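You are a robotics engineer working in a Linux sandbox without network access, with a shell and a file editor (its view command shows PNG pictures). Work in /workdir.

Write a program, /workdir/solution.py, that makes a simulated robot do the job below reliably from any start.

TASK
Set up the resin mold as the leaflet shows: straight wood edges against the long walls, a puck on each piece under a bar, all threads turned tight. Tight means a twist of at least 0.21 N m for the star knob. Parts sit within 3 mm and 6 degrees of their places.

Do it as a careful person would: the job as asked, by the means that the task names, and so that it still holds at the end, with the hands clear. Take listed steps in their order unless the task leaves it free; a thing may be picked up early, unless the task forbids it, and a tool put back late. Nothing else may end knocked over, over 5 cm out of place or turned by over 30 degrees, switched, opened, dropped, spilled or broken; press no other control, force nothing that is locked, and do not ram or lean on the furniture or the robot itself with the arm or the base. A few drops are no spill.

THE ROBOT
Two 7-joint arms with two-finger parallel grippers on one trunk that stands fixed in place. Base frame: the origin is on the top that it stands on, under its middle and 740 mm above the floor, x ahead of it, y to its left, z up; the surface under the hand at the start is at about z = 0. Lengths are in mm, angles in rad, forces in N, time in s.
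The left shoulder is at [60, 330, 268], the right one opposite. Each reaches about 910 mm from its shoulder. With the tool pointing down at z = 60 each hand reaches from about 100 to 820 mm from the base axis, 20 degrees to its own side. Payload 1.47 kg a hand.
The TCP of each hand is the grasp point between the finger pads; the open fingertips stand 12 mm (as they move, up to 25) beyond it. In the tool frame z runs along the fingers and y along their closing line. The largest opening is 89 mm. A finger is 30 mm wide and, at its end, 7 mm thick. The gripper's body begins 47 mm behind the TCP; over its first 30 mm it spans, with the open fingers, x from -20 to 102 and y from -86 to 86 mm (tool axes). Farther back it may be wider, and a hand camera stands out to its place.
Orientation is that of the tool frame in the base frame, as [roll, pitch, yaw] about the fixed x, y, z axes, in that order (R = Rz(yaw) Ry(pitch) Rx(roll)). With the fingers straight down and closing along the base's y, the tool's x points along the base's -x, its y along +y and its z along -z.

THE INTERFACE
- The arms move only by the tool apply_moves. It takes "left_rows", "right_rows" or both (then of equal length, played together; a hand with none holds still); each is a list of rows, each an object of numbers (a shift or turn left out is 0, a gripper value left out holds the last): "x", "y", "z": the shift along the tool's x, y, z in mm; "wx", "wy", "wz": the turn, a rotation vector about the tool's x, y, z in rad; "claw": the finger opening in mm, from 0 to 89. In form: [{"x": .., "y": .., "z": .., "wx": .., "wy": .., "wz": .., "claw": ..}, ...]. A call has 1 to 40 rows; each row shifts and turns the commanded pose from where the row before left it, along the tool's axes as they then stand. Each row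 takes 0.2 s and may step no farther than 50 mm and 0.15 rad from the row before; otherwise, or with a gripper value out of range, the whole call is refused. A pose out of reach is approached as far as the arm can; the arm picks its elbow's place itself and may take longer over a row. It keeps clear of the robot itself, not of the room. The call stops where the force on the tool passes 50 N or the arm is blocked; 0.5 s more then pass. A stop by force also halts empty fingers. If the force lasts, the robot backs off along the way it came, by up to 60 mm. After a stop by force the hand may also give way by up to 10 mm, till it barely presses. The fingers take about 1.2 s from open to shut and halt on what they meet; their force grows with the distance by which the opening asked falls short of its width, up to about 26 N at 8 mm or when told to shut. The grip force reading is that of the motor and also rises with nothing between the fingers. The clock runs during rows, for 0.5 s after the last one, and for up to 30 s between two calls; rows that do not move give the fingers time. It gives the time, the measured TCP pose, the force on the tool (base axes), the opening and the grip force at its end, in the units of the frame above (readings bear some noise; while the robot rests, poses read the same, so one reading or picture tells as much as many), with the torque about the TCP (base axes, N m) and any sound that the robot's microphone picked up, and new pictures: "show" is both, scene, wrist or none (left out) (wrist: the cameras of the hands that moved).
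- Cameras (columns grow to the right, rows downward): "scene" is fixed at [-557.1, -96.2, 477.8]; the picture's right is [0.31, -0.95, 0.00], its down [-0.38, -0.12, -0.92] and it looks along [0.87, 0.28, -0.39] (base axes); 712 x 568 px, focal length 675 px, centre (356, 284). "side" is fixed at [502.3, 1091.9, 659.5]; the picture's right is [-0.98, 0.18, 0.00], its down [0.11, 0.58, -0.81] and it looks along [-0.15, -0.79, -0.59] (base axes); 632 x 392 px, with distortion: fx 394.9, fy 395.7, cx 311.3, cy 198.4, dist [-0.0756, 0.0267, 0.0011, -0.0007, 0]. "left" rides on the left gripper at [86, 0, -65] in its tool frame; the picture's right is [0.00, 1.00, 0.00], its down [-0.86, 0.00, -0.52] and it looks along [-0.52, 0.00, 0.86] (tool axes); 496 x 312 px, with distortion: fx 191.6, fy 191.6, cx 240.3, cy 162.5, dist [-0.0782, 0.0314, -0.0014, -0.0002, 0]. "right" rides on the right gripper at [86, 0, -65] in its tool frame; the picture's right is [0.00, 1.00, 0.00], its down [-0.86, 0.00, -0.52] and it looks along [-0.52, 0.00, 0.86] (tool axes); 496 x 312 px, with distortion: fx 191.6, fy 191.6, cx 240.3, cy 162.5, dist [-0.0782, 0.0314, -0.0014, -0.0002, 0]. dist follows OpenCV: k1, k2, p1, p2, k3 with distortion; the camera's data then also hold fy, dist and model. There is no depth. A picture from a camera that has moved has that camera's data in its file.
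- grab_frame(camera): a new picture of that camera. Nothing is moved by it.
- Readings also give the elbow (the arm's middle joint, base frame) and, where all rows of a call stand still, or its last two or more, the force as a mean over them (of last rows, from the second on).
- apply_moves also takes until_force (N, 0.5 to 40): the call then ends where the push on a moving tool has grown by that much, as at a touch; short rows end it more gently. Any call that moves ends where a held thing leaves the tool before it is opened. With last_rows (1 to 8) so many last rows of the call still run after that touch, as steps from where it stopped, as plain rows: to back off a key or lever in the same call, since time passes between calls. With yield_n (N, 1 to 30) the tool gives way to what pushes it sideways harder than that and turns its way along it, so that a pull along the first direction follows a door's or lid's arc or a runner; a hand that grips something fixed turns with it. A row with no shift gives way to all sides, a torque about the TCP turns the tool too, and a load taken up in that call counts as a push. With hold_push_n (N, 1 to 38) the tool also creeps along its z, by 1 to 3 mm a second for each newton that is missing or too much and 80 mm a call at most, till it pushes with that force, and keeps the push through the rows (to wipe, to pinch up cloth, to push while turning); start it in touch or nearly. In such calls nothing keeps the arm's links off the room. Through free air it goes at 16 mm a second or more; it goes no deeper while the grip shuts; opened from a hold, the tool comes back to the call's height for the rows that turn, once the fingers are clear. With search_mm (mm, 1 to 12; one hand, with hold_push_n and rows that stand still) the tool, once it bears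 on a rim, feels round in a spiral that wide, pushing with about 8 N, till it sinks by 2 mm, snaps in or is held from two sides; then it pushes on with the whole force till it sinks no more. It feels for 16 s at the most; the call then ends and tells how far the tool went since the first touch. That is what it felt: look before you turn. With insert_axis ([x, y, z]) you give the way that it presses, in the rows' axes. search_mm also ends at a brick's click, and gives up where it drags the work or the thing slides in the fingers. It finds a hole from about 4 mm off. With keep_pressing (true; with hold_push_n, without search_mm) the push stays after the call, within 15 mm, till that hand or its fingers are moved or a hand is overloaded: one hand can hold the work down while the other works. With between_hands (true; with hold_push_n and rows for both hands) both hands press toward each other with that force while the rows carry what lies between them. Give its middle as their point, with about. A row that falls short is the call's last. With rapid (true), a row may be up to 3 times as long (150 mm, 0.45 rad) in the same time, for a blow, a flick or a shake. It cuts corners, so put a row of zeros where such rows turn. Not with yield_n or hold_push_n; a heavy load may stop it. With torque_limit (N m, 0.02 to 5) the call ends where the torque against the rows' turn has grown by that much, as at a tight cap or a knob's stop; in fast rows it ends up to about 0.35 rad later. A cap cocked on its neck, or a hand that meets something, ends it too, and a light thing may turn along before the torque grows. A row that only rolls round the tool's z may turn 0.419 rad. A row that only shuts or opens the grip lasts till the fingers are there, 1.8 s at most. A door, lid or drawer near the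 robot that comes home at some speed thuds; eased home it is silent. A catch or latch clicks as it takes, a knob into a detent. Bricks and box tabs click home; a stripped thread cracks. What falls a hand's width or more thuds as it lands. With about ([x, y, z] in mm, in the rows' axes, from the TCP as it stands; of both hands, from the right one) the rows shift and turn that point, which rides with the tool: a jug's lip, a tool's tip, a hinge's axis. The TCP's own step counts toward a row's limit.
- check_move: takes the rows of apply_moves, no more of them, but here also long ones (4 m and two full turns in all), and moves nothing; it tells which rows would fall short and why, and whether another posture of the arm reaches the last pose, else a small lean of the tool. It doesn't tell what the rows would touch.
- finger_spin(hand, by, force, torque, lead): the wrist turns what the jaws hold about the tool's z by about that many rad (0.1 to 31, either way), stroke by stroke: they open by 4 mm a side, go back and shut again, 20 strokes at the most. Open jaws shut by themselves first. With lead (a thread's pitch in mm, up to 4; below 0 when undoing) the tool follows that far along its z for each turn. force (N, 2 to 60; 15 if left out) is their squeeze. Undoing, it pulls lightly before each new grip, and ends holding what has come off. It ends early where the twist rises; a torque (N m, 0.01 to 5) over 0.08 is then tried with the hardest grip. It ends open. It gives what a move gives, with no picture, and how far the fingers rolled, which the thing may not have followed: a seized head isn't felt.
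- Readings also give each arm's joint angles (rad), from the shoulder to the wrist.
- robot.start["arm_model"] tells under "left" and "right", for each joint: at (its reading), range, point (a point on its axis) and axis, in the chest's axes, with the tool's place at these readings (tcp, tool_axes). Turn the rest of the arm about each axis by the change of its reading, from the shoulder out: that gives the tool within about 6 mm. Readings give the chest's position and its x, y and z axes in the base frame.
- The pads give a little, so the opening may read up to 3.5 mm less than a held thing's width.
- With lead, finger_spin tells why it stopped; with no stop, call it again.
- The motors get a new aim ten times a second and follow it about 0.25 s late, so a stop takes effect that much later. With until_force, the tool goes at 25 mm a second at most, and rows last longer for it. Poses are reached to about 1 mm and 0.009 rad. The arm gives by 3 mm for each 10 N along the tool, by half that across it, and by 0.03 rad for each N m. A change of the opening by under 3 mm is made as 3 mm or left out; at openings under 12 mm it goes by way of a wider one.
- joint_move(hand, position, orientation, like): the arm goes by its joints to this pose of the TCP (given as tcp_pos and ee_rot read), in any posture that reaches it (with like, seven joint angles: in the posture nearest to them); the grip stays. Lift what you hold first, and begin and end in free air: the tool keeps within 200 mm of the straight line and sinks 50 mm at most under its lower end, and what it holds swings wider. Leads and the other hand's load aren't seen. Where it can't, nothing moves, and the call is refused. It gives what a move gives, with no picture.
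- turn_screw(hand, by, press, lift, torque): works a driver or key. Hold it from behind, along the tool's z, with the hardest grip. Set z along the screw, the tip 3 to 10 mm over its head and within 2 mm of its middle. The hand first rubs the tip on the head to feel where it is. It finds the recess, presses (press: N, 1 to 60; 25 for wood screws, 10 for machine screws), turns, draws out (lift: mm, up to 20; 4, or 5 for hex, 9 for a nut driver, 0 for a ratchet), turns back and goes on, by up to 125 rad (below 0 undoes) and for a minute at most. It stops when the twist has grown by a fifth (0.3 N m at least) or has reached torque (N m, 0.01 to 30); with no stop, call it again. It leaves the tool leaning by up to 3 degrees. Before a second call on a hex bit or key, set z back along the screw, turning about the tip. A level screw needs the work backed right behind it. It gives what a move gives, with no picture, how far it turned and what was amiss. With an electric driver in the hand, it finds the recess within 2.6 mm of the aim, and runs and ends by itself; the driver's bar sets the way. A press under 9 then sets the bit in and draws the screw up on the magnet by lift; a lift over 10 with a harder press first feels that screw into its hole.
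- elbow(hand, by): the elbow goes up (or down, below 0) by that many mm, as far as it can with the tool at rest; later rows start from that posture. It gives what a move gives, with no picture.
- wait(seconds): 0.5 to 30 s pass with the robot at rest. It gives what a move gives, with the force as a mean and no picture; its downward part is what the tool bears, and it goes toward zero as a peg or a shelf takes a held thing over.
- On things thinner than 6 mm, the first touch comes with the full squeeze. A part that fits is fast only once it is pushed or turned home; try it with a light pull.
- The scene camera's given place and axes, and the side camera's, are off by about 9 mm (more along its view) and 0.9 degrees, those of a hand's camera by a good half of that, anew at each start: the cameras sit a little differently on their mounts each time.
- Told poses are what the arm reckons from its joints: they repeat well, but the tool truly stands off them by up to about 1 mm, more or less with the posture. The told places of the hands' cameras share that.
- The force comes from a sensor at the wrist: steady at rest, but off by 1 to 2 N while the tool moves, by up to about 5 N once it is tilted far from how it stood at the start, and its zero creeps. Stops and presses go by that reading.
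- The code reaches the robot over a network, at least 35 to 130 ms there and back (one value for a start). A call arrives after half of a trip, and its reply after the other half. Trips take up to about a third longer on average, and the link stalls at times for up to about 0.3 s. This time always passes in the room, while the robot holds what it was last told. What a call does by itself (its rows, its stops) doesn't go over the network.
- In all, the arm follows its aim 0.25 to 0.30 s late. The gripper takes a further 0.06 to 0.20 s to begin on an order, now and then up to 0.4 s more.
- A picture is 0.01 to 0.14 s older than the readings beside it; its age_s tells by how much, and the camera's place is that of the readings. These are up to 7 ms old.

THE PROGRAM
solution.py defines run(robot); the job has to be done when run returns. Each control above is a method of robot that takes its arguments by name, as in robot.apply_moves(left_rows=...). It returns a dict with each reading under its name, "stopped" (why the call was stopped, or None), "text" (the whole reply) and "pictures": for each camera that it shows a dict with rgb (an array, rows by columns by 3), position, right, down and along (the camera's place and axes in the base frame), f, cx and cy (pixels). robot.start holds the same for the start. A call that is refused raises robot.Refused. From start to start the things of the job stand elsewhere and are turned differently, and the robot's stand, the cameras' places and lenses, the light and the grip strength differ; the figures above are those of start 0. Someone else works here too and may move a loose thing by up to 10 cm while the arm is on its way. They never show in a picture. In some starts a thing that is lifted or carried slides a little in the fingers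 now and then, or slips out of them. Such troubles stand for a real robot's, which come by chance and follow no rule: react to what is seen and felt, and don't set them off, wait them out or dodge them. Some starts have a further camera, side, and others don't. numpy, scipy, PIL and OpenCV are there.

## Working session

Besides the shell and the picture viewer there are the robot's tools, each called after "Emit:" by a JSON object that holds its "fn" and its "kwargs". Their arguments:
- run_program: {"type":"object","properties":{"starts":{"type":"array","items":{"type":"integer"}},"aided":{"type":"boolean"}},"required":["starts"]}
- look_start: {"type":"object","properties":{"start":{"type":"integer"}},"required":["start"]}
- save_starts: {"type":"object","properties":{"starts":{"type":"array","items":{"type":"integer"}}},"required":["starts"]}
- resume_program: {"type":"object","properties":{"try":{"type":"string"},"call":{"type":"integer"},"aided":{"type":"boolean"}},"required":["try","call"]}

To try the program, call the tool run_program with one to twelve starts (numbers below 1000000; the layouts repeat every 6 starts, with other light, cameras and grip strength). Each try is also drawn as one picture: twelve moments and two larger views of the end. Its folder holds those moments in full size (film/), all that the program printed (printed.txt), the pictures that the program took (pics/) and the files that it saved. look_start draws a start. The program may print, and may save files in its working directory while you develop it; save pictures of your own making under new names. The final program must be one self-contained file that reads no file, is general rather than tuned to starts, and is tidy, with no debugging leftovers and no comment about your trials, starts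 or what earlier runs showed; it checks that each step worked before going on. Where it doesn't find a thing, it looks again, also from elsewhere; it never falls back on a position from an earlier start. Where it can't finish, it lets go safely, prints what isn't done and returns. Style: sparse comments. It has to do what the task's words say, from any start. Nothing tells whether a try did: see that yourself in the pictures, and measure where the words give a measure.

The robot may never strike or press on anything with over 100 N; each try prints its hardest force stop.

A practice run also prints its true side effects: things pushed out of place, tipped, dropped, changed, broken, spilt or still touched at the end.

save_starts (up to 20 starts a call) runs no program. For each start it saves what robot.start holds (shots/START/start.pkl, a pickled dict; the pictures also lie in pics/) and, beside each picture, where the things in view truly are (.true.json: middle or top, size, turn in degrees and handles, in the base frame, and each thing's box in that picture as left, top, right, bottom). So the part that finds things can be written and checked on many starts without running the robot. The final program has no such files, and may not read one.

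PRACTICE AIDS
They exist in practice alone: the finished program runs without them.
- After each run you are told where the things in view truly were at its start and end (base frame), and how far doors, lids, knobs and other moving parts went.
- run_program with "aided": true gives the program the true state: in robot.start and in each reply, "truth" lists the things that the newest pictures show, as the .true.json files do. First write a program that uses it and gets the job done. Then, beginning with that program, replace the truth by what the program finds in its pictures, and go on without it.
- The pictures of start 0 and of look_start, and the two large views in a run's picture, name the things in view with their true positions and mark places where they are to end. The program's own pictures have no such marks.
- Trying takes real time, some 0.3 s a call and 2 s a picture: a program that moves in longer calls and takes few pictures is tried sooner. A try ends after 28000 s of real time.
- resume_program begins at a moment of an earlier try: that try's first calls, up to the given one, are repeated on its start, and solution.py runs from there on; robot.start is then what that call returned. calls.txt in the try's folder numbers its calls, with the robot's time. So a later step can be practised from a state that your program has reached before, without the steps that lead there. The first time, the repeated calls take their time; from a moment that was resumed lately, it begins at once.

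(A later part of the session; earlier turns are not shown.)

```bash
cd /workdir; cat src/m4_world.py src/m5_arm.py
```

```text
# ---------------------------------------------------------------- obstacles

class Part:
    def __init__(self, kind, pose, sure=True):
        self.kind, self.pose, self.sure = kind, pose, sure
        self.slot = None  # its place on the mold, once it was let go there
        self.done = False
        self.misfits = 0


def headroom(P, room):
    """Distance to the room's wall and the shelf on it, for points that far from the wall."""
    return np.minimum(room, 0.86 * (570 + 0.6 * room - P[..., 2]))


class World:
    """What is known to be in the way. Until the leaflet is found, only the air over seen table is free."""
    LOW, HIGH, CELL = np.array([-500.0, -1100.0, 0.0]), np.array([1200.0, 1100.0, 330.0]), 10.0

    def __init__(self, shoulders):
        self.shoulders = shoulders
        self.parts, self.fixtures = [], []
        self.base = self.leaflet = self.wall = self.clutter = None
        self.cells = grid(self.LOW[:2], self.HIGH[:2], self.CELL)
        self.bare = np.zeros(self.cells.shape[:2], bool)
        self.inset = np.zeros(self.cells.shape[:2])

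    def map_table(self, views):
        """Marks where the table was seen bare, and how far each cell lies inside its outline."""
        self.bare = np.any([v.shows("green", v.project(lifted(self.cells, 0))) for v in views], 0)
        wide = ndimage.binary_opening(self.bare, np.ones((4, 4)))
        labels, count = ndimage.label(ndimage.binary_dilation(wide, iterations=3))
        sizes = np.bincount(labels.ravel())
        seen = wide & (sizes[labels] > 0.2 * sizes[1:].max(initial=1))
        feet = [s[:2] + circle(64) for s in self.shoulders]
        if self.leaflet is None:
            feet += [view.tool[:2, 3] + circle(130) for view in views[:2]]
        hull = cv2.convexHull(np.float32(np.vstack([self.cells[seen], *feet])))[:, 0]
        sides = np.roll(hull, -1, 0) - hull
        normals = unit(sides)[:, ::-1] * [1, -1]
        self.inset = ((hull * normals).sum(1) - self.cells @ normals.T).min(-1)
        if self.leaflet is not None:
            back = normals[np.argmax(norm(sides) * (normals @ self.leaflet[:2, 1] > 0.85))]
            self.wall = np.r_[back, (hull @ back).max()]

    def map_clutter(self, views):
        """Whatever stands on the table unexplained is an obstacle as high as it hides the table."""
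        ground = lifted(self.cells, 1)
        known = np.min([self.stand_distance(ground), self.leaflet_distance(ground) - 8, self.kit_distance(ground)], 0)
        i, j = np.nonzero(~self.bare & (self.inset > 0) & (known > 14))
        heights = np.arange(0, self.HIGH[2], self.CELL)
        P = np.stack([lifted(self.cells[i, j], z + 5) for z in heights], 1)
        # Nothing tall can stand where the shoulders swing.
        tallest = np.min([1.6 * norm(P[..., :2] - s[:2]) for s in self.shoulders], 0).clip(max=260)
        hidden = ~np.any([v.shows("green", v.project(P)) for v in views], 0) & (heights < tallest)
        filled = np.zeros(self.bare.shape + heights.shape, bool)
        filled[i, j] = np.cumprod(hidden, 1)
        self.clutter = ndimage.distance_transform_edt(~filled, self.CELL) - 9

    def map_fixtures(self):
        """Lists the points on each thing that is no part of the kit."""
        P = grid(self.LOW, self.HIGH, self.CELL)
        filled = np.min([self.stand_distance(P), self.leaflet_distance(P), self.clutter + 6], 0) < 5
        labels, count = ndimage.label(filled)
        labels[ndimage.binary_erosion(filled)] = 0
        self.fixtures = [("solid", P[labels == i + 1]) for i in range(count)]

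    def lookouts(self, spot):
        """Places all over the table within reach, the nearest to the spot first."""
        cells = self.cells[::12, ::12][self.inset[::12, ::12] > 40]
        cells = cells[np.min([norm(cells - s[:2]) for s in self.shoulders], 0) < 850]
        return sorted(cells, key=lambda c: norm(c - spot))

    def move_base(self, pose):
        for part in self.parts:
            if part.slot is not None:
                part.pose = pose @ twist(between(self.base, part.pose))
        self.base = pose

    def stand_distance(self, P):
        d = [post_distance(P, -5, 0, 18, 1000), post_distance(P, 0, 0, 47, 105),
             box_distance(P - [-20, 0, 78], (92, 29), 29)]
        for x, y, _ in self.shoulders:
            d += [post_distance(P, x, y, 47, 200), post_distance(P, x, y, 64, 12),
                  box_distance(P - [x - 60, y, 0], (40, 28), 60)]
        return np.min(d, 0)

    def body_distance(self, P):
        """Distance to the zones about the stand that the robot keeps its hands out of."""
        d = [post_distance(P, -5, 0, 19, 1000), post_distance(P, 0, 0, 56, 65)]
        for x, y, _ in self.shoulders:
            d += [post_distance(P, x, y, 66, 330), post_distance(P, x + 19, y, 0, 85) - 66]
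        return np.min(d, 0)

    def leaflet_distance(self, P):
        P = apply(inv(self.leaflet), P)
        face = P[..., 2] * np.cos(1.08) - P[..., 1] * np.sin(1.08)
        return np.maximum(box_distance(P - [0, 130, 0], (216, 132), 275), face - 3) - P[..., 2].clip(0, 150) / 15

    def kit_distance(self, P, skip=()):
        local = apply(inv(self.base), P)
        return np.min([BASE.distance(local), post_distance(abs(local), *STUDS[-1], 3, STUD_TOP)]
                      + [p.kind.distance(apply(inv(p.pose), P)) for p in self.parts if p not in skip], 0)

    def tallest(self):
        return max([STUD_TOP + 6] + [p.kind.span(p.pose)[1] for p in self.parts if p.slot is None])

    def taken(self, P):
        near = np.min([self.stand_distance(P), self.leaflet_distance(P), self.kit_distance(P)], 0)
        return (near < 1.5) | (self.lookup(self.inset, P, 0) <= 0)

    def ballots(self, views, part, spot):
        known = [(p.kind.colour, apply(p.pose, p.kind.skin)) for p in (Part(BASE, self.base), *self.parts)
                 if p.sure and p is not part]
        table = lifted(self.cells[self.inset > 0], 0)
        return [ballot(view, part.kind.colour, table, known + self.fixtures, spot) for view in views]

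    def props(self, part, T):
        """Tells whether a part in that pose would touch something."""
        return -7 < self.distance(apply(T, part.kind.skin), (part,)).min() < 5

    def traces(self, ballots, spot):
        """Free places about a spot that have the votes of the ballots, the lowest first."""
        cells = grid(spot - 200, spot + 200, 7).reshape(-1, 2)
        P = np.concatenate([lifted(cells, z) for z in (6, 16, 30, 46, 62, 72)])
        votes = np.array([sample(votes, view.project(P)) for view, votes, _ in ballots])
        P = P[(votes.sum(0) @ (1, -3, -0.7) > 0.5) & (self.lookup(self.inset, P, 0) > 0)]
        doubtful = [p for p in self.parts if not p.sure]
        return P[np.min([self.stand_distance(P), self.leaflet_distance(P), self.kit_distance(P, doubtful)], 0) > 0]

    def lookup(self, field, P, outside):
        index = ((P - self.LOW) / self.CELL).reshape(-1, 3).T[:field.ndim]
        return ndimage.map_coordinates(field, index, order=1, cval=outside).reshape(P.shape[:-1])

    def distance(self, P, skip=()):
        """Distance of points to all that stands on or behind the table."""
        if self.clutter is None:
            own = np.max([190 - norm(P[..., :2] - s[:2]) for s in self.shoulders], 0)
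            air = np.minimum(P[..., 2] - 280, headroom(P, self.lookup(self.inset, P, 0)))
            return np.minimum(self.stand_distance(P), np.maximum(air, 2 * own))
        d = np.min([self.stand_distance(P), headroom(P, self.wall[2] - P[..., :2] @ self.wall[:2]),
                    self.leaflet_distance(P), self.lookup(self.clutter, P, 999)], 0)
        low = P[..., 2] < self.tallest() + 95
        d[low] = np.minimum(d[low], self.kit_distance(P[low], skip))
        return d


# ---------------------------------------------------------------- arms

AXES = ("x", "y", "z", "wx", "wy", "wz")
SWEEP = np.array([1, 1, 0.7, 0.7, 0.5, 0.5, 0.2])  # how far each joint moves the arm
HOVER = 105.0  # height of a carried part's underside, and of empty fingertips
BARRED = 999.0  # cost of a posture that is not to be tried again


def tool_pose(p, yaw, tilt=0.0):
    """Fingers down, the camera toward yaw and raised by tilt."""
    return frame(rz(yaw) @ DOWN @ ry(tilt), p)


class Arm:
    def __init__(self, robot, name):
        self.robot, self.name = robot, name
        self.chain = Chain(robot.start, name)
        self.mount = np.zeros(6)
        self.bias = np.zeros(3)  # of the read position, against that told with pictures
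        self.green = np.array([115.0, 140.0, 112.0])
        self.world = self.other = self.held = self.in_hand = self.grip = None
        self.shunned = []  # postures that led to trouble
        self.read(robot.start)

    def read(self, reply, expected=None):
        """Takes in the readings. The aim is an estimate of the commanded pose, from which rows count."""
        self.q = np.array(reply[f"{self.name}_joint angles"])
        self.pose = frame(Rot.from_euler("xyz", reply[f"{self.name}_ee_rot"]).as_matrix(),
                          reply[f"{self.name}_tcp_pos"] - self.bias)
        miss = np.zeros(6) if expected is None else between(self.pose, expected)
        self.aim = self.pose @ twist(miss / 2 * (norm(miss[:3]) < 3))
        self.opening = float(np.clip(reply[f"{self.name}_gripper_width"], 0, OPEN))
        self.force = np.array(reply[f"{self.name}_wrist_force"])
        if self.held and (self.opening < self.grip - 5 or "left the tool" in str(reply["stopped"])):
            part, self.held = self.held, None
            # Now it may lie on any side.
            part.pose, part.sure = at(*self.pose[:2, 3]) @ part.kind.rest(-Z), False
            raise Trouble(f"the {part.kind.name} slipped out")
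        return reply

    # Planning

    def hand_gap(self, T, opening, skip=()):
        balls = hand_balls(opening)
        P = apply(T, balls[:, :3])
        return (np.minimum(self.world.distance(P, skip), self.world.body_distance(P)) - balls[:, 3]).min()

    def outer_balls(self, wide=False):
        opening = OPEN if wide and not self.held else self.opening
        balls = hand_balls(opening)
        balls = np.r_[balls[balls[:, 3] > 9], [(0, s * (opening / 2 + 4), z, 16) for s in (1, -1) for z in (8, -15)]]
        if self.held is None:
            return balls
        kind = self.held.kind
        r = max(kind.half[1], kind.height / 2) * 1.15
        x = np.linspace(-1, 1, 1 + int(kind.half[0] / 12)) * max(kind.half[0] - r / 2, 0) * bool(kind.ways)
        P = apply(self.in_hand, np.c_[x, 0 * x, 0 * x + kind.height / 2])
        return np.r_[balls, np.c_[P, 0 * x + r]]

    def gaps(self, Q, hand=False, other=False):
        """Clearances of the arm's links in each posture; on request also of the hand, and from the other arm."""
        balls = self.outer_balls()
        C, r = self.chain.balls(Q, balls)
        link = np.r_[self.chain.link, np.full(len(balls), 6)]
        free = (link > 0) & (hand | (link < 6))
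        world = np.minimum(self.world.distance(C[:, free], (self.held,)), C[:, free, 2]) - r[free]
        gaps = [np.where(mine, world, 999) for mine in (link[free] < 6, link[free] == 6)]
        if hand:
            gaps.append(self.world.body_distance(C[:, link == 6]) - r[link == 6] + 12)
        for near, far in ((link < 2, link > 4), (link == 3, link > 5)):
            gaps.append(ball_gaps(C[:, far], r[far], C[:, near], r[near]))
        if other:
            gaps.append(ball_gaps(C, r, *self.other.chain.balls(self.other.q[None], self.other.outer_balls())))
        return np.stack([gap.min(1) for gap in gaps], 1)

    def gap(self, Q, hand=False, other=False):
        return self.gaps(Q, hand, other).min(1)

    def apart(self, Q, others):
        """For each posture of the other arm, its least clearance from this arm in the postures Q."""
        C, r = self.chain.balls(Q, self.outer_balls(True))
        D, s = self.other.chain.balls(others, self.other.outer_balls())
        return np.array([ball_gaps(C, r, d[None], s).min() for d in D])

    def parks(self):
        """Free postures with the hand drawn in high, in the sector where the arm is now."""
        turns = np.arange(-2.6, 1.5, 0.25)
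        Q = np.array([[self.chain.folded(radius, 325) + [turn, 0, 0, 0, 0, 0, np.clip(self.q[6], -1.5, 1.5)]
                       for radius in (230, 320)] for turn in turns])
        free = self.gap(Q.reshape(-1, 7), True).reshape(-1, 2) > 25
        sectors = ndimage.label(free.any(1))[0]
        x, y, _ = self.pose[:3, 3] - self.chain.shoulder
        own = sectors[np.argmin(abs(turns - self.chain.sign[0] * np.arctan2(y, x)) + 9 * (sectors == 0))]
        return Q[free & (sectors == own)[:, None]]

    def strain(self, Q):
        """Cost of postures that are cramped, near a singularity, behind the mast or far from the present one."""
        weakest = np.linalg.svd(self.chain.jacobian(Q)[0], compute_uv=False)[:, -1]
        _, elbow, _, tip, _ = self.chain.frames(Q)
        x, y, z = self.chain.shoulder
        behind = (tip[:, 1] / y < 0.3) & (tip[:, 0] < x * tip[:, 1] / y)
        return (3 * np.maximum(0, 0.6 - self.chain.slack(Q)) + 8 * np.maximum(0, 0.3 - weakest)
                + (z + 297 - elbow[:, 2]) / 150 + 0.3 * Q[:, 2] ** 2 + 2 * (Q[:, 5] < 0) + 5 * np.maximum(0, Q[:, 5] - 1.9)
                + 6 * behind + 0.1 * norm(Q - self.q) + self.dread(Q))

    def dread(self, Q):
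        return sum(np.where(norm(Q - q) < 0.3, BARRED, 3 * np.exp(-2 * norm(Q - q) ** 2)) for q in self.shunned)

    def trace(self, Q, poses):
        """The postures along straight moves through the poses, and the least clearance on the way."""
        track = [Q]
        for A, B in zip(poses, poses[1:]):
            v = between(A, B)
            for t in np.linspace(0, 1, 2 + int(norm(v[:3]) / 35 + norm(v[3:]) / 0.3))[1:]:
                track.append(self.chain.follow(track[-1], A @ twist(v * t)))
        track = np.array(track)
        gap = self.gap(track.reshape(-1, 7)).reshape(len(track), -1).min(0)
        smooth = (self.chain.slack(track).min(0) > 0.2) & (abs(np.diff(track, axis=0, prepend=Q[None])).max((0, 2)) < 0.45)
        arrived = norm(self.chain.frames(track[-1])[3] - poses[-1][:3, 3]) < 1
        return track, np.where(smooth & arrived, gap, -99)

    def station(self, poses, other=False):
        """The best posture at poses[0] for going on through the rest, as (cost, track), or None."""
        Q = self.chain.postures(poses[0])
        if not len(Q) or not len(self.chain.postures(poses[-1], 40)):
            return None
        Q = Q[self.chain.frames(Q)[1][:, 2] > 250]
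        if not len(Q):
            return None
        gap = self.gap(Q, other=other)
        cost = self.strain(Q) + crowding(gap)
        Q = Q[np.argsort(np.where(gap > 10, cost, np.inf))[:(gap > 10).sum()][:48:4]]
        if not len(Q):
            return None
        track, gap = self.trace(Q, poses)
        cost = np.where(gap > 10, self.strain(Q) + crowding(gap), np.inf)
        return (cost.min(), track[:, cost.argmin()]) if cost.min() < BARRED else None

    def route(self, goal):
        """Postures to pass through on the way to the goal, or None."""
        ends = np.array([self.q, goal])
        floor = self.gaps(ends, True, True) - 3
        tips, axes = self.chain.frames(ends)[3:]
        lowest, highest = min(*tips[:, 2], 140) - 30, max(*tips[:, 2], 400) + 60
        most_tilt, most_bend = max(axes[:, 2, 2].max() + 0.3, -0.4 if self.held else 0.5), max(*ends[:, 5], 1.9) + 0.2

        def free(Q):
            margin = (floor + 50 * norm((Q[:, None] - ends) * SWEEP)[..., None]).min(1).clip(max=15)
            p, R = self.chain.frames(Q)[3:]
            return ((self.gaps(Q, True, True) > margin).all(1) & (self.chain.slack(Q) > 0.1) & (Q[:, 5] < most_bend)
                    & (R[:, 2, 2] < most_tilt) & (p[:, 2] > lowest) & (p[:, 2] < highest))

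        def passable(a, b):
            Q = np.linspace(a, b, 3 + int(26 * abs(b - a) @ SWEEP))
            p = self.chain.frames(Q)[3]
            straight = norm(p - np.linspace(p[0], p[-1], len(p))).max() < 150
            return straight and p[:, 2].min() > min(p[0, 2], p[-1, 2]) - 35 and free(Q[1:-1]).all()

        if passable(*ends):
            return [goal]
        seeds = [ends]
        for _ in range(5):
            seeds.append(np.array([self.chain.follow(q, at(z=50) @ self.chain.pose(q)) for q in seeds[-1]]))
        seeds = np.array(seeds)
        near = np.r_[seeds[1:].reshape(-1, 7), self.samples(seeds, 100, 0.2, np.random.default_rng(0))]
        near = near[free(near)]
        return (shortest(np.r_[ends, near], passable, 60)
                or shortest(np.r_[ends, self.explore(seeds, free)], passable, 900))

    def samples(self, seeds, count, noise, rng):
        """Postures between those near the start and near the goal, and drawn-in ones."""
        t = rng.uniform(-0.1, 1.1, (count, 7)) * 0.4 + rng.uniform(0, 0.6, (count, 1))
        a, b = (seeds[rng.integers(len(seeds), size=count), k] for k in (0, 1))
        Q = a + t * (b - a)
        for q in Q[::3]:
            q[:6] = self.chain.folded(*rng.uniform((200, 260), (420, 400)))[:6] + np.eye(6)[0] * (q[0] + q[2] * np.cos(q[1]))
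        return Q + rng.normal(size=(count, 7)) * rng.uniform(0, noise, (count, 1))

    def explore(self, seeds, free):
        """Grows a tree from each end, and returns the postures along the branches where they meet."""
        rng = np.random.default_rng(1)
        trees = [([q], [0]) for q in seeds[0]]

        def grow(nodes, parents, targets):
            known = np.array(nodes)
            gap = norm((targets[:, None] - known) * SWEEP)
            start, length = gap.argmin(1), gap.min(1)
            t = np.minimum(1, np.arange(1, 15) * 0.04 / (length[:, None] + 1e-9))
            Q = known[start, None] + t[..., None] * (targets - known[start])[:, None]
            steps = np.cumprod(free(Q.reshape(-1, 7)).reshape(t.shape), 1).sum(1)
            moved = np.nonzero(steps > 1)[0]
            nodes += list(Q[moved, steps[moved] - 1])
            parents += list(start[moved])
            return len(known) + np.arange(len(moved)), moved, t[moved, steps[moved] - 1] == 1

        for turn in range(160):
            own, other = trees[turn % 2], trees[1 - turn % 2]
            fresh = grow(*own, self.samples(seeds, 20, 0.3 + turn / 40, rng))[0]
            for _ in range(4):
                if not len(fresh):
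                    break
                tips, moved, met = grow(*other, np.array(own[0])[fresh])
                fresh = fresh[moved]
                if met.any():
                    way = []
                    for (nodes, parents), i in ((own, fresh[met][0]), (other, tips[met][0])):
                        while i:
                            way += list(np.linspace(nodes[i], nodes[parents[i]], 2, endpoint=False))
                            i = parents[i]
                    return np.array(way)
        return np.zeros((0, 7))

    # Moving

    @contextmanager
    def at_risk(self, q):
        """The posture is shunned from now on, unless the block ends well."""
        self.shunned.append(q)
        yield
        self.shunned.pop()

    def call(self, control, **arguments):
        try:
            return getattr(self.robot, control)(**arguments)
        except self.robot.Refused as error:
            raise Trouble(f"{control} was refused: {error}") from error

    def rows(self, rows, **options):
        reply = self.call("apply_moves", **{f"{self.name}_rows": rows}, **options)
        expected = reduce(np.matmul, [twist([row.get(k, 0) for k in AXES]) for row in rows], self.aim)
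        self.read(reply, None if reply["stopped"] else expected)
        return reply

    def steps(self, poses, size):
        rows = []
        for A, B, step in zip((self.aim, *poses), poses, np.broadcast_to(size, len(poses))):
            v = between(A, B)
            count = max(1, int(np.ceil(max(norm(v[:3]) / step, norm(v[3:]) / 0.12))))
            v /= count
            rows += [dict(zip(AXES, [*Rot.from_rotvec(-i * v[3:]).apply(v[:3]).tolist(), *v[3:].tolist()]))
                     for i in range(count)]
        return rows

    def reaches(self, *poses):
        return "fall short" not in self.call("check_move", **{f"{self.name}_rows": self.steps(poses, 20)})["text"]

    def move(self, *poses, size=25.0, **options):
        """Goes straight through the poses, in steps of the given sizes; returns why it stopped early, or None."""
        rows = self.steps(poses, size)
        for i in range(0, len(rows), 40):
            stopped = self.rows(rows[i:i + 40], **options)["stopped"]
            if stopped:
                return stopped
        return None

    def glide(self, *poses, size=25.0, **options):
        stopped = self.move(*poses, size=size, **options)
        if stopped or norm(between(self.pose, poses[-1])[:3]) > 4:
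            raise Trouble(f"the {self.name} arm did not arrive: {stopped}")

    def rise(self):
        missing = self.world.tallest() + 20 - (self.aim @ at(z=reach_of_tips(self.opening)))[2, 3]
        if missing > 5:
            self.glide(raised(self.aim, min(10, missing / 2)), raised(self.aim, missing), size=(5, 15))

    def claw(self, opening):
        self.rows([{"claw": float(opening)}, {}])

    def travel(self, goal):
        if (goal == self.q).all():
            return
        with self.at_risk(goal):
            for _ in range(3):
                for q in self.route(goal) or ():
                    self.swing(q)
                    if abs(self.q - q).max() > 0.35:
                        break
                if norm(between(self.pose, self.chain.pose(goal)) * [1, 1, 1, 100, 100, 100]) < 5:
                    return
            raise Trouble(f"the {self.name} arm finds no free way")

    def swing(self, q, splits=2):
        """A joint move. Close to the robot itself those are refused; there the hand goes in short straight moves."""
        T = self.chain.pose(q)
        try:
            reply = self.robot.joint_move(hand=self.name, position=T[:3, 3].tolist(), like=q.tolist(),
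                                          orientation=Rot.from_matrix(T[:3, :3]).as_euler("xyz").tolist())
        except self.robot.Refused as error:
            if splits:
                self.swing((self.q + q) / 2, splits - 1)
                self.swing(q, splits - 1)
            elif self.trace(self.q[None], [self.aim, T])[1][0] > 8 and self.reaches(T):
                self.glide(T)
            else:
                raise Trouble(f"the {self.name} arm cannot go on: {error}") from error
            return
        if self.read(reply)["stopped"]:
            raise Trouble(f"the {self.name} arm was stopped: {reply['stopped']}")

    def look(self):
        view = View(self.rows([{}], show="wrist")["pictures"][self.name], self)
        self.bias += 0.3 * (self.pose - view.tool)[:3, 3]
        return view


def crowding(gap):
    return (np.maximum(0, 50 - gap) / 20) ** 2


def shortest(Q, passable, budget):
    """The shortest way from Q[0] to Q[1] over the other postures; only promising steps are checked."""
    length = norm((Q[:, None] - Q) * SWEEP)
    length = 0.3 + length + 0.15 * length ** 2
    checked = {}
    while len(checked) < budget:
        parent = dijkstra(length, indices=0, return_predecessors=True)[1]
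        if parent[1] < 0:
            break
        path = [1]
        while path[0]:
            path.insert(0, parent[path[0]])
        for i, j in zip(path, path[1:]):
            if (i, j) not in checked:
                checked[i, j] = passable(Q[i], Q[j])
            if not checked[i, j]:
                length[i, j] = length[j, i] = 0
                break
        else:
            return list(Q[path[1:]])
    return None
```

```bash
cd /workdir; sed -n 1,430p src/m6_job.py
```

```text
# ---------------------------------------------------------------- grasps

THREAD = 6.5  # way of a knob from where its thread takes to its seat, in as many turns
TORQUE = 0.32  # N m
WOOD_GAP = 18.0  # room for a finger between a wall and a piece of wood
PUSH_GAP = 18.0  # from a part to the middle of the shut fingers, as they come down beside it
ENTRY = {LONG: STUD_TOP, CROSS: 55, WALNUT: 55, MAPLE: 55, PUCK: 55, BAR: STUD_TOP, KNOB: STUD_TOP}

# Per kind: offset of the best grip, heights of the fingertips above its underside, greatest tilt for fitting it.
GRIPS = {LONG: (0, (18, 27), 0.3), CROSS: (0, (18, 27), 0.3), WALNUT: (10, (11,), 0.3), MAPLE: (-10, (11,), 0.3),
         PUCK: (0, (3.5, 2), 0.6), BAR: (0, (2,), 0.3), KNOB: (0, (6,), 0)}


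class Grasp:
    """A tool pose in a part's frame, with the sides of the part that are up when it is taken and when it is left."""

    def __init__(self, tips, width, play, cost, fits=False, up=Z, then=Z):
        self.pose = tips @ at(z=-reach_of_tips(width))
        self.width, self.opening = width, width + 2 * play
        self.cost, self.fits, self.up, self.then = cost, fits, up, then


def plain_grasps(kind):
    middle, lows, most_tilt = GRIPS[kind]
    offsets = np.array([0, -0.125, 0.125, -0.25, 0.25, -0.45, 0.45]) * kind.half[0] * (1 if kind.ways else 2.3)
    if kind in WOOD:
        offsets = np.r_[offsets[:3], np.array([-34, -20, 20, 34]) - middle]
    flips = (0, np.pi) if kind.ways == 1 else (0,)
    for offset, flip, tilt, low, play in itertools.product(offsets, flips, (0, 0.26, 0.52, 0.75, -0.35, -0.52), lows, (6, 3)):
        y = kind.points[abs(kind.points[:, 0] - middle - offset) < 15, 1]
        tips = (middle + offset, (y.max() + y.min()) / 2, low + 15 * np.sin(abs(tilt)))
        if kind.ways or tips[2] - offset * np.tan(tilt) < kind.height - 3.5:
            cost = 4 * abs(offset) / kind.half[0] + 4 * abs(tilt) + (low != lows[0]) + (6 - play) / 3
            fits = 0 <= tilt <= most_tilt and abs(offset) <= 0.26 * kind.half[0]
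            yield Grasp(tool_pose(tips, flip, tilt), np.ptp(y) + 2 * (kind is KNOB), play, cost, fits)


def quarter_turns(kind):
    """The sides that are up before and after each turn that rights a part. From its side or back it goes on end first."""
    lying = [Y, -Y] * bool(kind.ways) + [-Z] * (not kind.reversible)
    pairs = []
    for pair in [(X, Z), (-X, Z), *itertools.product(lying, (X, -X))]:
        if not any(np.allclose(pair @ T[:3, :3], other) for other in pairs for T in kind.turns(True)):
            pairs.append(pair)
    return pairs


def toppled_grasp(kind, up, toward, then, lean, flip, shift, low):
    """A grasp that leans from one side of a part toward another; None unless it holds and clears the table."""
    y, z = flip * np.cross(up, toward), -up * np.cos(lean) - toward * np.sin(lean)
    tips = kind.centre + shift * kind.half[0] * X + (18 - 2 * low) * z
    if up[0] and then[0]:
        tips = tips + up * max(0, kind.half[0] - 30)
    for side in (up, then):
        tips = tips + side * max(0, ((kind.skin - tips) @ side).min() + low + 15 * norm(np.cross(side, z)))
    T = frame(np.c_[np.cross(y, z), y, z], tips)
    P = apply(inv(T), kind.skin)
    P = P[(abs(P[:, 0]) < 15) & (P[:, 2] < 0)]
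    pads = [P[s * P[:, 1] > (s * P[:, 1]).max() - 0.5] for s in (1, -1)] if len(P) else []
    depth = min((-pad[abs(pad[:, 0]) < 10, 2].min(initial=0) for pad in pads), default=0)
    if depth < 3.5:
        return None
    cost = 4 * abs(shift) + 3 * abs(lean - np.pi / 4 * (1 - up @ then)) + 12 / depth + (low - 2) / 5
    T = T @ at(y=(P[:, 1].max() + P[:, 1].min()) / 2)
    grasp = Grasp(T, np.ptp(P[:, 1]) + 2 * (kind is KNOB), 9 - low / 2, cost, False, up, then)
    balls = hand_balls(grasp.opening)
    C, r = apply(grasp.pose, balls[:, :3]), balls[:, 3]
    floor = min((C @ side - r).min() - (kind.skin @ side).min() for side in (up, then))
    return grasp if floor > 0.5 and (kind.distance(C) - r)[r > 9].min() > 5 else None


def grasps(kind):
    """The plain grasps, and those that turn a toppled part by a quarter or carry it as it lies."""
    found = list(plain_grasps(kind))
    shifts = (0, -0.3, 0.3, -0.6, 0.6) if kind.ways else (0, -0.4, 0.4)
    for (up, toward), *options in itertools.product(quarter_turns(kind), (1, -1), shifts, (2, 7)):
        found += [toppled_grasp(kind, up, toward, toward, lean, *options) for lean in np.radians([15, 30, 45, 60, 75])]
        found += [toppled_grasp(kind, up, toward, up, lean, *options) for lean in (0, 0.35)]
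    return sorted(filter(None, found), key=lambda g: g.cost)


def detour(up):
    """The cost of the turns that are still needed with that side up."""
    return 0 if up[2] > 0 else 15 if up[0] else 30


def pushes(part, heading):
    """Costs and tool poses in a part's frame that set the shut fingers behind it, to push it that way."""
    kind = part.kind
    P = apply(at(yaw=-heading) @ part.pose, kind.skin)
    (behind, _, bottom), (_, _, top) = P.min(0), P.max(0)
    steady = np.ptp(P[:, 0]) > 0.45 * (top - bottom) and not (kind.foot and upright(part.pose))
    for aside, flip, tilt in itertools.product((0, -6, 6, -11, 11), (1, -1), (0, 0.3, 0.52, -0.35, -0.52)):
        tips = behind - PUSH_GAP, P[:, 1].mean() + aside, max(bottom, 0) + 3 + 15 * np.sin(abs(tilt))
        T = at(yaw=heading) @ tool_pose(tips, flip * np.pi / 2, tilt) @ at(z=-reach_of_tips(0))
        if steady and tips[2] < top - 4:
            yield 4 * abs(tilt) + abs(aside) / 5, inv(part.pose) @ T


def clearing(kind, pose, T):
    """How far a hand at T rises to carry a part in that pose clear of the rest, or to get clear of the part."""
    bottom, top = kind.span(pose)
    return max(HOVER - bottom, top + 45 - T[2, 3])


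def finishing_grips(kind):
    """Costs and tool poses about a knob on its stud, or about a piece of wood together with its wall."""
    if kind is KNOB:
        return [(0, turn @ tool_pose((0, 0, 9 + reach_of_tips(31)), 0)) for turn in kind.turns()]
    return [(4 * tilt, tool_pose((GRIPS[kind][0], -LONG.half[1], 17 + 15 * np.sin(tilt)), flip, tilt)
             @ at(z=-reach_of_tips(OPEN))) for flip in (0, np.pi) for tilt in (0, 0.26)]


def sweep(q):
    """The postures of a wrist that turns a knob."""
    return [np.r_[q[:6], turn] for turn in np.linspace(-2.5, 2.5, 6)]


class Stop:
    """Where a hand takes or leaves a part: the part's pose and the arm's postures from above it down to it."""

    def __init__(self, cost, pose, track, thing):
        self.cost, self.pose, self.track, self.thing = cost, pose, track, thing


def cheapest(stops):
    return min(filter(None, stops), key=lambda s: s.cost, default=None)


# ---------------------------------------------------------------- the job

class Job:
    def __init__(self, robot):
        self.robot = robot
        self.arms = [Arm(robot, name) for name in ("left", "right")]
        self.world = World([arm.chain.shoulder for arm in self.arms])
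        for arm, other in zip(self.arms, self.arms[::-1]):
            arm.world, arm.other = self.world, other
        self.active = self.arms[0]
        self.views = []
        self.ways_in = {}
        self.way_back = None
        self.grasps = {kind: grasps(kind) for kind in GRIPS}

    # Getting about

    def parking(self, arm, postures, later=()):
        """Where the other arm may wait while this one goes through the postures, the best place first."""
        other = arm.other
        way = np.concatenate([np.linspace(a, b, 5) for a, b in zip([arm.q, *postures, *later], [*postures, *later])])
        Q = np.r_[other.q[None], other.parks()]
        moving = np.arange(len(Q)) > 0
        outside = np.maximum(0, -self.world.lookup(self.world.inset, other.chain.frames(Q)[3], -200))
        needed, now = arm.apart(np.array(postures), Q), arm.apart(arm.q[None], Q)
        cost = (crowding(arm.apart(way, Q) / 3) + 2 * crowding(needed) + outside / 100
                + 0.3 * norm(Q - other.q) + (crowding(other.gap(Q, True)) + 1 + other.dread(Q)) * moving)
        return [Q[i] for i in np.argsort(cost) if needed[i] > 17 and (now[i] > 25 or not i)]

    def go(self, arm, postures, later=(), retreat=True):
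        """Brings the arm to the first posture, with room for the rest and, if it can be had, for the later ones."""
        other, goal = arm.other, postures[0]
        for park in self.parking(arm, postures, later)[:4]:
            was, other.q = other.q, park
            possible = arm.route(goal)
            other.q = was
            if possible and ((park == was).all() or other.route(park)):
                other.travel(park)
                self.active = arm
                return arm.travel(goal)
        for park in self.parking(other, [other.q])[1:2] if retreat else ():
            arm.travel(park)
            return self.go(arm, postures, later, False)
        arm.shunned.append(goal)
        raise Trouble(f"the {arm.name} arm finds no free way")

    def visit(self, options, parking=True):
        """Brings a hand to the cheapest of the (cost, arm, pose) options that it can reach."""
        best = None
        for cost, arm, T in sorted(options, key=lambda o: o[0]):
            if best and cost > best[0] - 0.5:
                break
            found = arm.station([T], other=not parking) if arm.hand_gap(T, arm.opening) > 25 else None
            if found and arm.gap(found[1], True, not parking)[0] > 20 and (not best or cost + found[0] < best[0]):
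                best = cost + found[0], arm, found[1][0]
        if best is None:
            raise Trouble("there is no free pose to look from")
        if parking:
            self.go(best[1], [best[2]])
        else:
            best[1].travel(best[2])
        return best[1]

    # Looking

    def look_at(self, point, distance=280, arms=None, heading=None, unlike=()):
        options, point = [], lifted(point[:2], 10)
        seen = np.array([unit(point - view.pose[:3, 3]) for view in unlike]).reshape(-1, 3)
        for arm, yaw, tilt, far in itertools.product(
                arms or self.arms, np.arange(12) * np.pi / 6, (0.5, 0.25, 0, -0.25), (1, 1.3)):
            R = tool_pose((0, 0, 0), yaw, tilt)
            camera = R @ CAMERA
            T = frame(R[:3, :3], point - camera[:3, 3] - far * distance * camera[:3, 2])
            aside = 0 if heading is None else 3 * (1 - np.cos(yaw - heading))
            alike = 10 * np.exp(10 * (seen @ camera[:3, 2] - 1)).sum()
            options.append((4 * (0.5 - tilt) + 4 * (far - 1) + aside + alike + (arm is not self.active), arm, T))
        return self.visit(options).look()

    def look_around(self, headings, spot):
        """Pictures from above everything, over table that has been seen."""
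        for yaw, arm in itertools.product(headings, self.arms):
            self.world.map_table(self.views)
            side = np.sign(arm.chain.shoulder[1])
            places = grid((200, -80), (500, 400), 40).reshape(-1, 2)
            try:
                self.visit([(norm(p - spot) / 40, arm, tool_pose((p[0], side * p[1], 330), -side * yaw))
                            for p in places], parking=False)
            except Trouble:
                continue
            self.views.append(arm.look())

    def survey(self):
        world = self.world
        for arm in self.arms:
            self.views.append(View(self.robot.start["pictures"][arm.name], arm))
            arm.claw(OPEN)
            if arm.pose[2, 3] < 325:
                arm.glide(raised(arm.pose, 330 - arm.pose[2, 3]))
        for spot in ((320, 160), (440, 80), (240, 280)):
            self.look_around(np.radians([150, 60, -30, -120]), spot)
            found = detect(self.views, BASE, ((-100, -900), (1000, 900)), lambda P: P[..., 2] < 0)
            if found and found[0][0] > 1.2:
                world.base = calibrate(self.views, found[0][1], self.arms)[0]
                world.leaflet = find_leaflet(self.views, world.base)
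                if world.leaflet is not None:
                    break
        else:
            raise Trouble("the base or the leaflet was not found")
        if world.base[:2, 1] @ world.leaflet[:2, 1] < 0:
            world.base = world.base @ at(yaw=np.pi)
        self.update_parts()
        for arm in self.arms:
            for k, distance in enumerate((215, 260, 215, 260)):
                try:
                    self.views.append(self.look_at(world.base[:3, 3], distance, [arm], yaw_of(world.base) + k * np.pi / 2))
                except Trouble:
                    continue
        world.base = calibrate(self.views, world.base, self.arms)[0]
        self.take_stock()
        world.map_fixtures()
        self.views = []

    def update_parts(self):
        """Keeps the parts that are certain, and seeks the others in the pictures at hand."""
        world = self.world
        world.parts = [p for p in world.parts if p.sure]
        world.map_table(self.views)
        inside = world.cells[world.inset > 0]
        hints = []
        for kind, slots in STEPS:
            missing = len(slots) - sum(p.kind is kind for p in world.parts)
            for score, T in detect(self.views, kind, (inside.min(0), inside.max(0)), world.taken) if missing else ():
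                if missing and score > 0.9 and world.taken(apply(T, lifted(kind.inside, 1))).mean() < 0.15:
                    world.parts.append(self.settle(kind, T))
                    missing -= 1
                elif missing:
                    hints.append(T[:2, 3])
        world.map_clutter(self.views)
        return hints

    def settle(self, kind, T):
        """A detection refined in its best pictures."""
        def quality(view):
            return view.closeness(T[:2, 3]) * np.prod(shares(view, kind, T))

        views = sorted(self.views, key=quality)[-3:]
        T = right_way_round(views, kind, T)
        return Part(kind, slide_pose(views, kind, T, (3, 2, 2))[0], quality(views[-1]) > 0.4)

    def take_stock(self):
        """Looks until every part has been seen from close by. Those not found are entered below the table."""
        world, tried = self.world, []
        for _ in range(30):
            hints = self.update_parts()
            missing = [kind for kind, slots in STEPS for _ in slots[sum(p.kind is kind for p in world.parts):]]
            doubtful = [p.pose[:2, 3] for p in world.parts if not p.sure]
            spots = doubtful + (hints + world.lookouts(world.base[:2, 3]) if missing else [])
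            spots = [s for s in spots if all(norm(s - t) > 110 for t in tried)]
            if not spots:
                break
            group = [s for s in doubtful if norm(s - spots[0]) < 200]
            tried.append((spots[0] + np.mean(group + spots[:1], 0)) / 2)
            try:
                self.views.append(self.look_at(tried[-1]))
            except Trouble:
                continue
        for part in world.parts:
            part.sure = True
        world.parts += [Part(kind, raised(world.base, -500), False) for kind in missing]

    def seek(self, part, effort):
        """Finds a part anew, however it lies: about its last place first, then further off."""
        world, kind, tried = self.world, part.kind, []
        part.slot, last = None, apply(part.pose, kind.centre)[:2]
        for spot in [last, *world.lookouts(last)]:
            if len(tried) == effort or any(norm(spot - t) < 150 for t in tried):
                continue
            tried.append(spot)
            views = []
            for _ in range(5):
                try:
                    views.append(self.look_at(spot, 225 + kind.half[0] / 2, unlike=views))
                except Trouble:
                    continue
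                ballots = world.ballots(views[-4:], part, spot)
                places = densest(world.traces(ballots, spot), kind.half[0] + 10)
                log("traces", kind.name, spot, len(places))
                if len(places) > 5:
                    spot = places[:, :2].mean(0)
                elif len(views) > (len(tried) == 1):
                    break
                if len(places) > 5 and len(views) > 2:
                    T = any_pose(ballots, kind, places, upright(part.pose), lambda S: world.props(part, S))
                    votes = votes_for(ballots, kind, T)
                    log("found", kind.name, apply(T, kind.centre), T[2, :3], yaw_of(T), votes)
                    if votes[0] > max(0.4, 0.68 * votes.sum()):
                        part.pose, part.sure = right_way_round(views, kind, T), True
                        return

    # Planning

    def stop(self, arm, kind, grip, pose, opening, thing, skip, extra=()):
        """Plans the way down to a grip on a part at the pose; extra tool poses must be reached afterwards."""
        T, balls = pose @ grip, hand_balls(opening)
        if (norm(T[:2, 3] - arm.chain.shoulder[:2]) > 950 or (apply(T, balls[:, :3])[:, 2] < balls[:, 3]).any()
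                or not len(arm.chain.postures(T, 40))):
            return None
        rise = clearing(kind, pose, T)
        gap = min(arm.hand_gap(above(T, h), opening, skip) for h in np.r_[0, 10, np.linspace(20, rise, 5)])
        if gap < 1 or arm.hand_gap(raised(T, rise), OPEN, skip) < 3:
            return None
        found = arm.station([raised(T, rise), T, *extra])
        if not found:
            return None
        cost, track = found
        near = norm(T[:2, 3] - arm.other.chain.shoulder[:2]) < 480
        apart = arm.apart(track[::2], arm.other.parks()).max(initial=0) if near else 99
        return Stop(cost + max(0, 5 - gap) / 2 + crowding(apart), pose, track, thing) if apart > 20 else None

    def take_stop(self, arm, grasp, parts):
        stops = []
        for part in parts:
            poses = part.pose @ np.array(part.kind.turns(True))
            level = poses[:, 2, :3] @ grasp.up
            stops += [self.stop(arm, part.kind, grasp.pose, pose, grasp.opening, part, (part,))
                      for pose in poses[level > max(0.6, level.max() - 0.05)]]
        return cheapest(stops)

    def leave_stop(self, arm, grasp, kind, slots, skip):
        """The best way to one of the slots; remembered until something moves."""
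        if (arm, grasp) not in self.ways_in:
            self.ways_in[arm, grasp] = cheapest(
                self.stop(arm, kind, grasp.pose, self.world.base @ slot @ at(y=WOOD_GAP * (kind in WOOD)) @ turn,
                          grasp.width + 5, slot, skip) for slot in slots for turn in kind.turns())
        return self.ways_in[arm, grasp]

    def direct_plan(self, kind, parts, slots):
        """The cheapest way for one hand to take one of the parts straight to one of the slots."""
        best = None
        for grasp, arm in itertools.product(self.grasps[kind], self.arms):
            if best and grasp.cost > best[0] - 4:
                break
            leave = grasp.fits and self.leave_stop(arm, grasp, kind, slots, parts)
            take = leave and self.take_stop(arm, grasp, parts)
            if take:
                cost = grasp.cost + take.cost + leave.cost + (arm is not self.active)
                if not best or cost < best[0]:
                    best = cost, arm, grasp, take, leave
        return best

    def onward_cost(self, part, pose, slots):
        """What the next move toward a slot would cost with the part in that pose; infinite where there is none."""
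        was, part.pose = part.pose, pose
        if upright(pose):
            cost = (self.direct_plan(part.kind, [part], slots) or [np.inf])[0]
        else:
            turning = [g for g in self.grasps[part.kind] if not g.up @ g.then]
            cost = min((take[0] for take in itertools.islice(self.takes(turning, [part]), 3)), default=np.inf)
        part.pose = was
        return cost

    def takes(self, grasps, parts):
        for grasp, arm, part in itertools.product(grasps, self.arms, parts):
            stop = self.take_stop(arm, grasp, [part])
            if stop:
                yield grasp.cost + stop.cost, arm, grasp, stop

    def free_spots(self, part, rest):
        """Poses on bare table with room for the hand all round, the handiest first."""
        world, size = self.world, np.ptp(apply(rest, part.kind.skin), axis=0)
        cells = world.cells[::3, ::3][(world.inset[::3, ::3] > 50) & (world.cells[::3, ::3, 0] > 60)]
        reach = np.array([norm(cells - s[:2]) for s in world.shoulders])
        cost = ((norm(cells - part.pose[:2, 3]) + norm(cells - world.base[:2, 3])) / 400
                + np.maximum(0, abs(reach - 470) - 170).sum(0) / 150)
        room = np.minimum(world.distance(lifted(world.cells, 5), (part,)), world.inset)
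        spots = []
        for yaw in np.arange(0, 2 * np.pi, np.pi / 6) if part.kind.ways else [0]:
            outline = lifted(rim(rectangle(*size[:2]), 12)[0], 0) @ rz(yaw).T
            least = world.lookup(room, lifted(cells, 0)[:, None] + outline, 0).min(1)
            total = cost + 0.3 * (1 - np.cos(yaw - yaw_of(part.pose))) + np.maximum(0, max(60, size[2] * 0.6) - least) / 30
            spots += [(c, at(*p, 0, yaw)) for c, p in zip(total[least > 28], cells[least > 28])]
        return [T for _, T in sorted(spots, key=lambda s: s[0])]

    def fetch_plan(self, kind, parts, slots):
        """A way to move or turn one of the parts onto a spot from which it can go on."""
        spots, tries, best = {}, Counter(), None
        for cost, arm, grasp, take in sorted(self.takes(self.grasps[kind], parts), key=lambda t: t[0] + detour(t[2].then)):
            part, rest, tested = take.thing, kind.rest(grasp.then), []
            key, cost = (part, *grasp.then), cost + detour(grasp.then)
            tries[key] += 1
            if key not in spots:
                spots[key] = self.free_spots(part, rest)
            for spot in spots[key][:600] if tries[key] <= max(4, 12 / len(parts)) else ():
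                if len(tested) == 4 or (best and cost > best[0] - 9.5):
                    break
                if any(norm(between(spot, T) * [1, 1, 1, 0, 0, 60]) < 70 for T in tested):
                    continue
                leave = cheapest(self.stop(arm, kind, grasp.pose, spot @ turn @ rest, grasp.opening, None, (part,))
                                 for turn in kind.turns())
```

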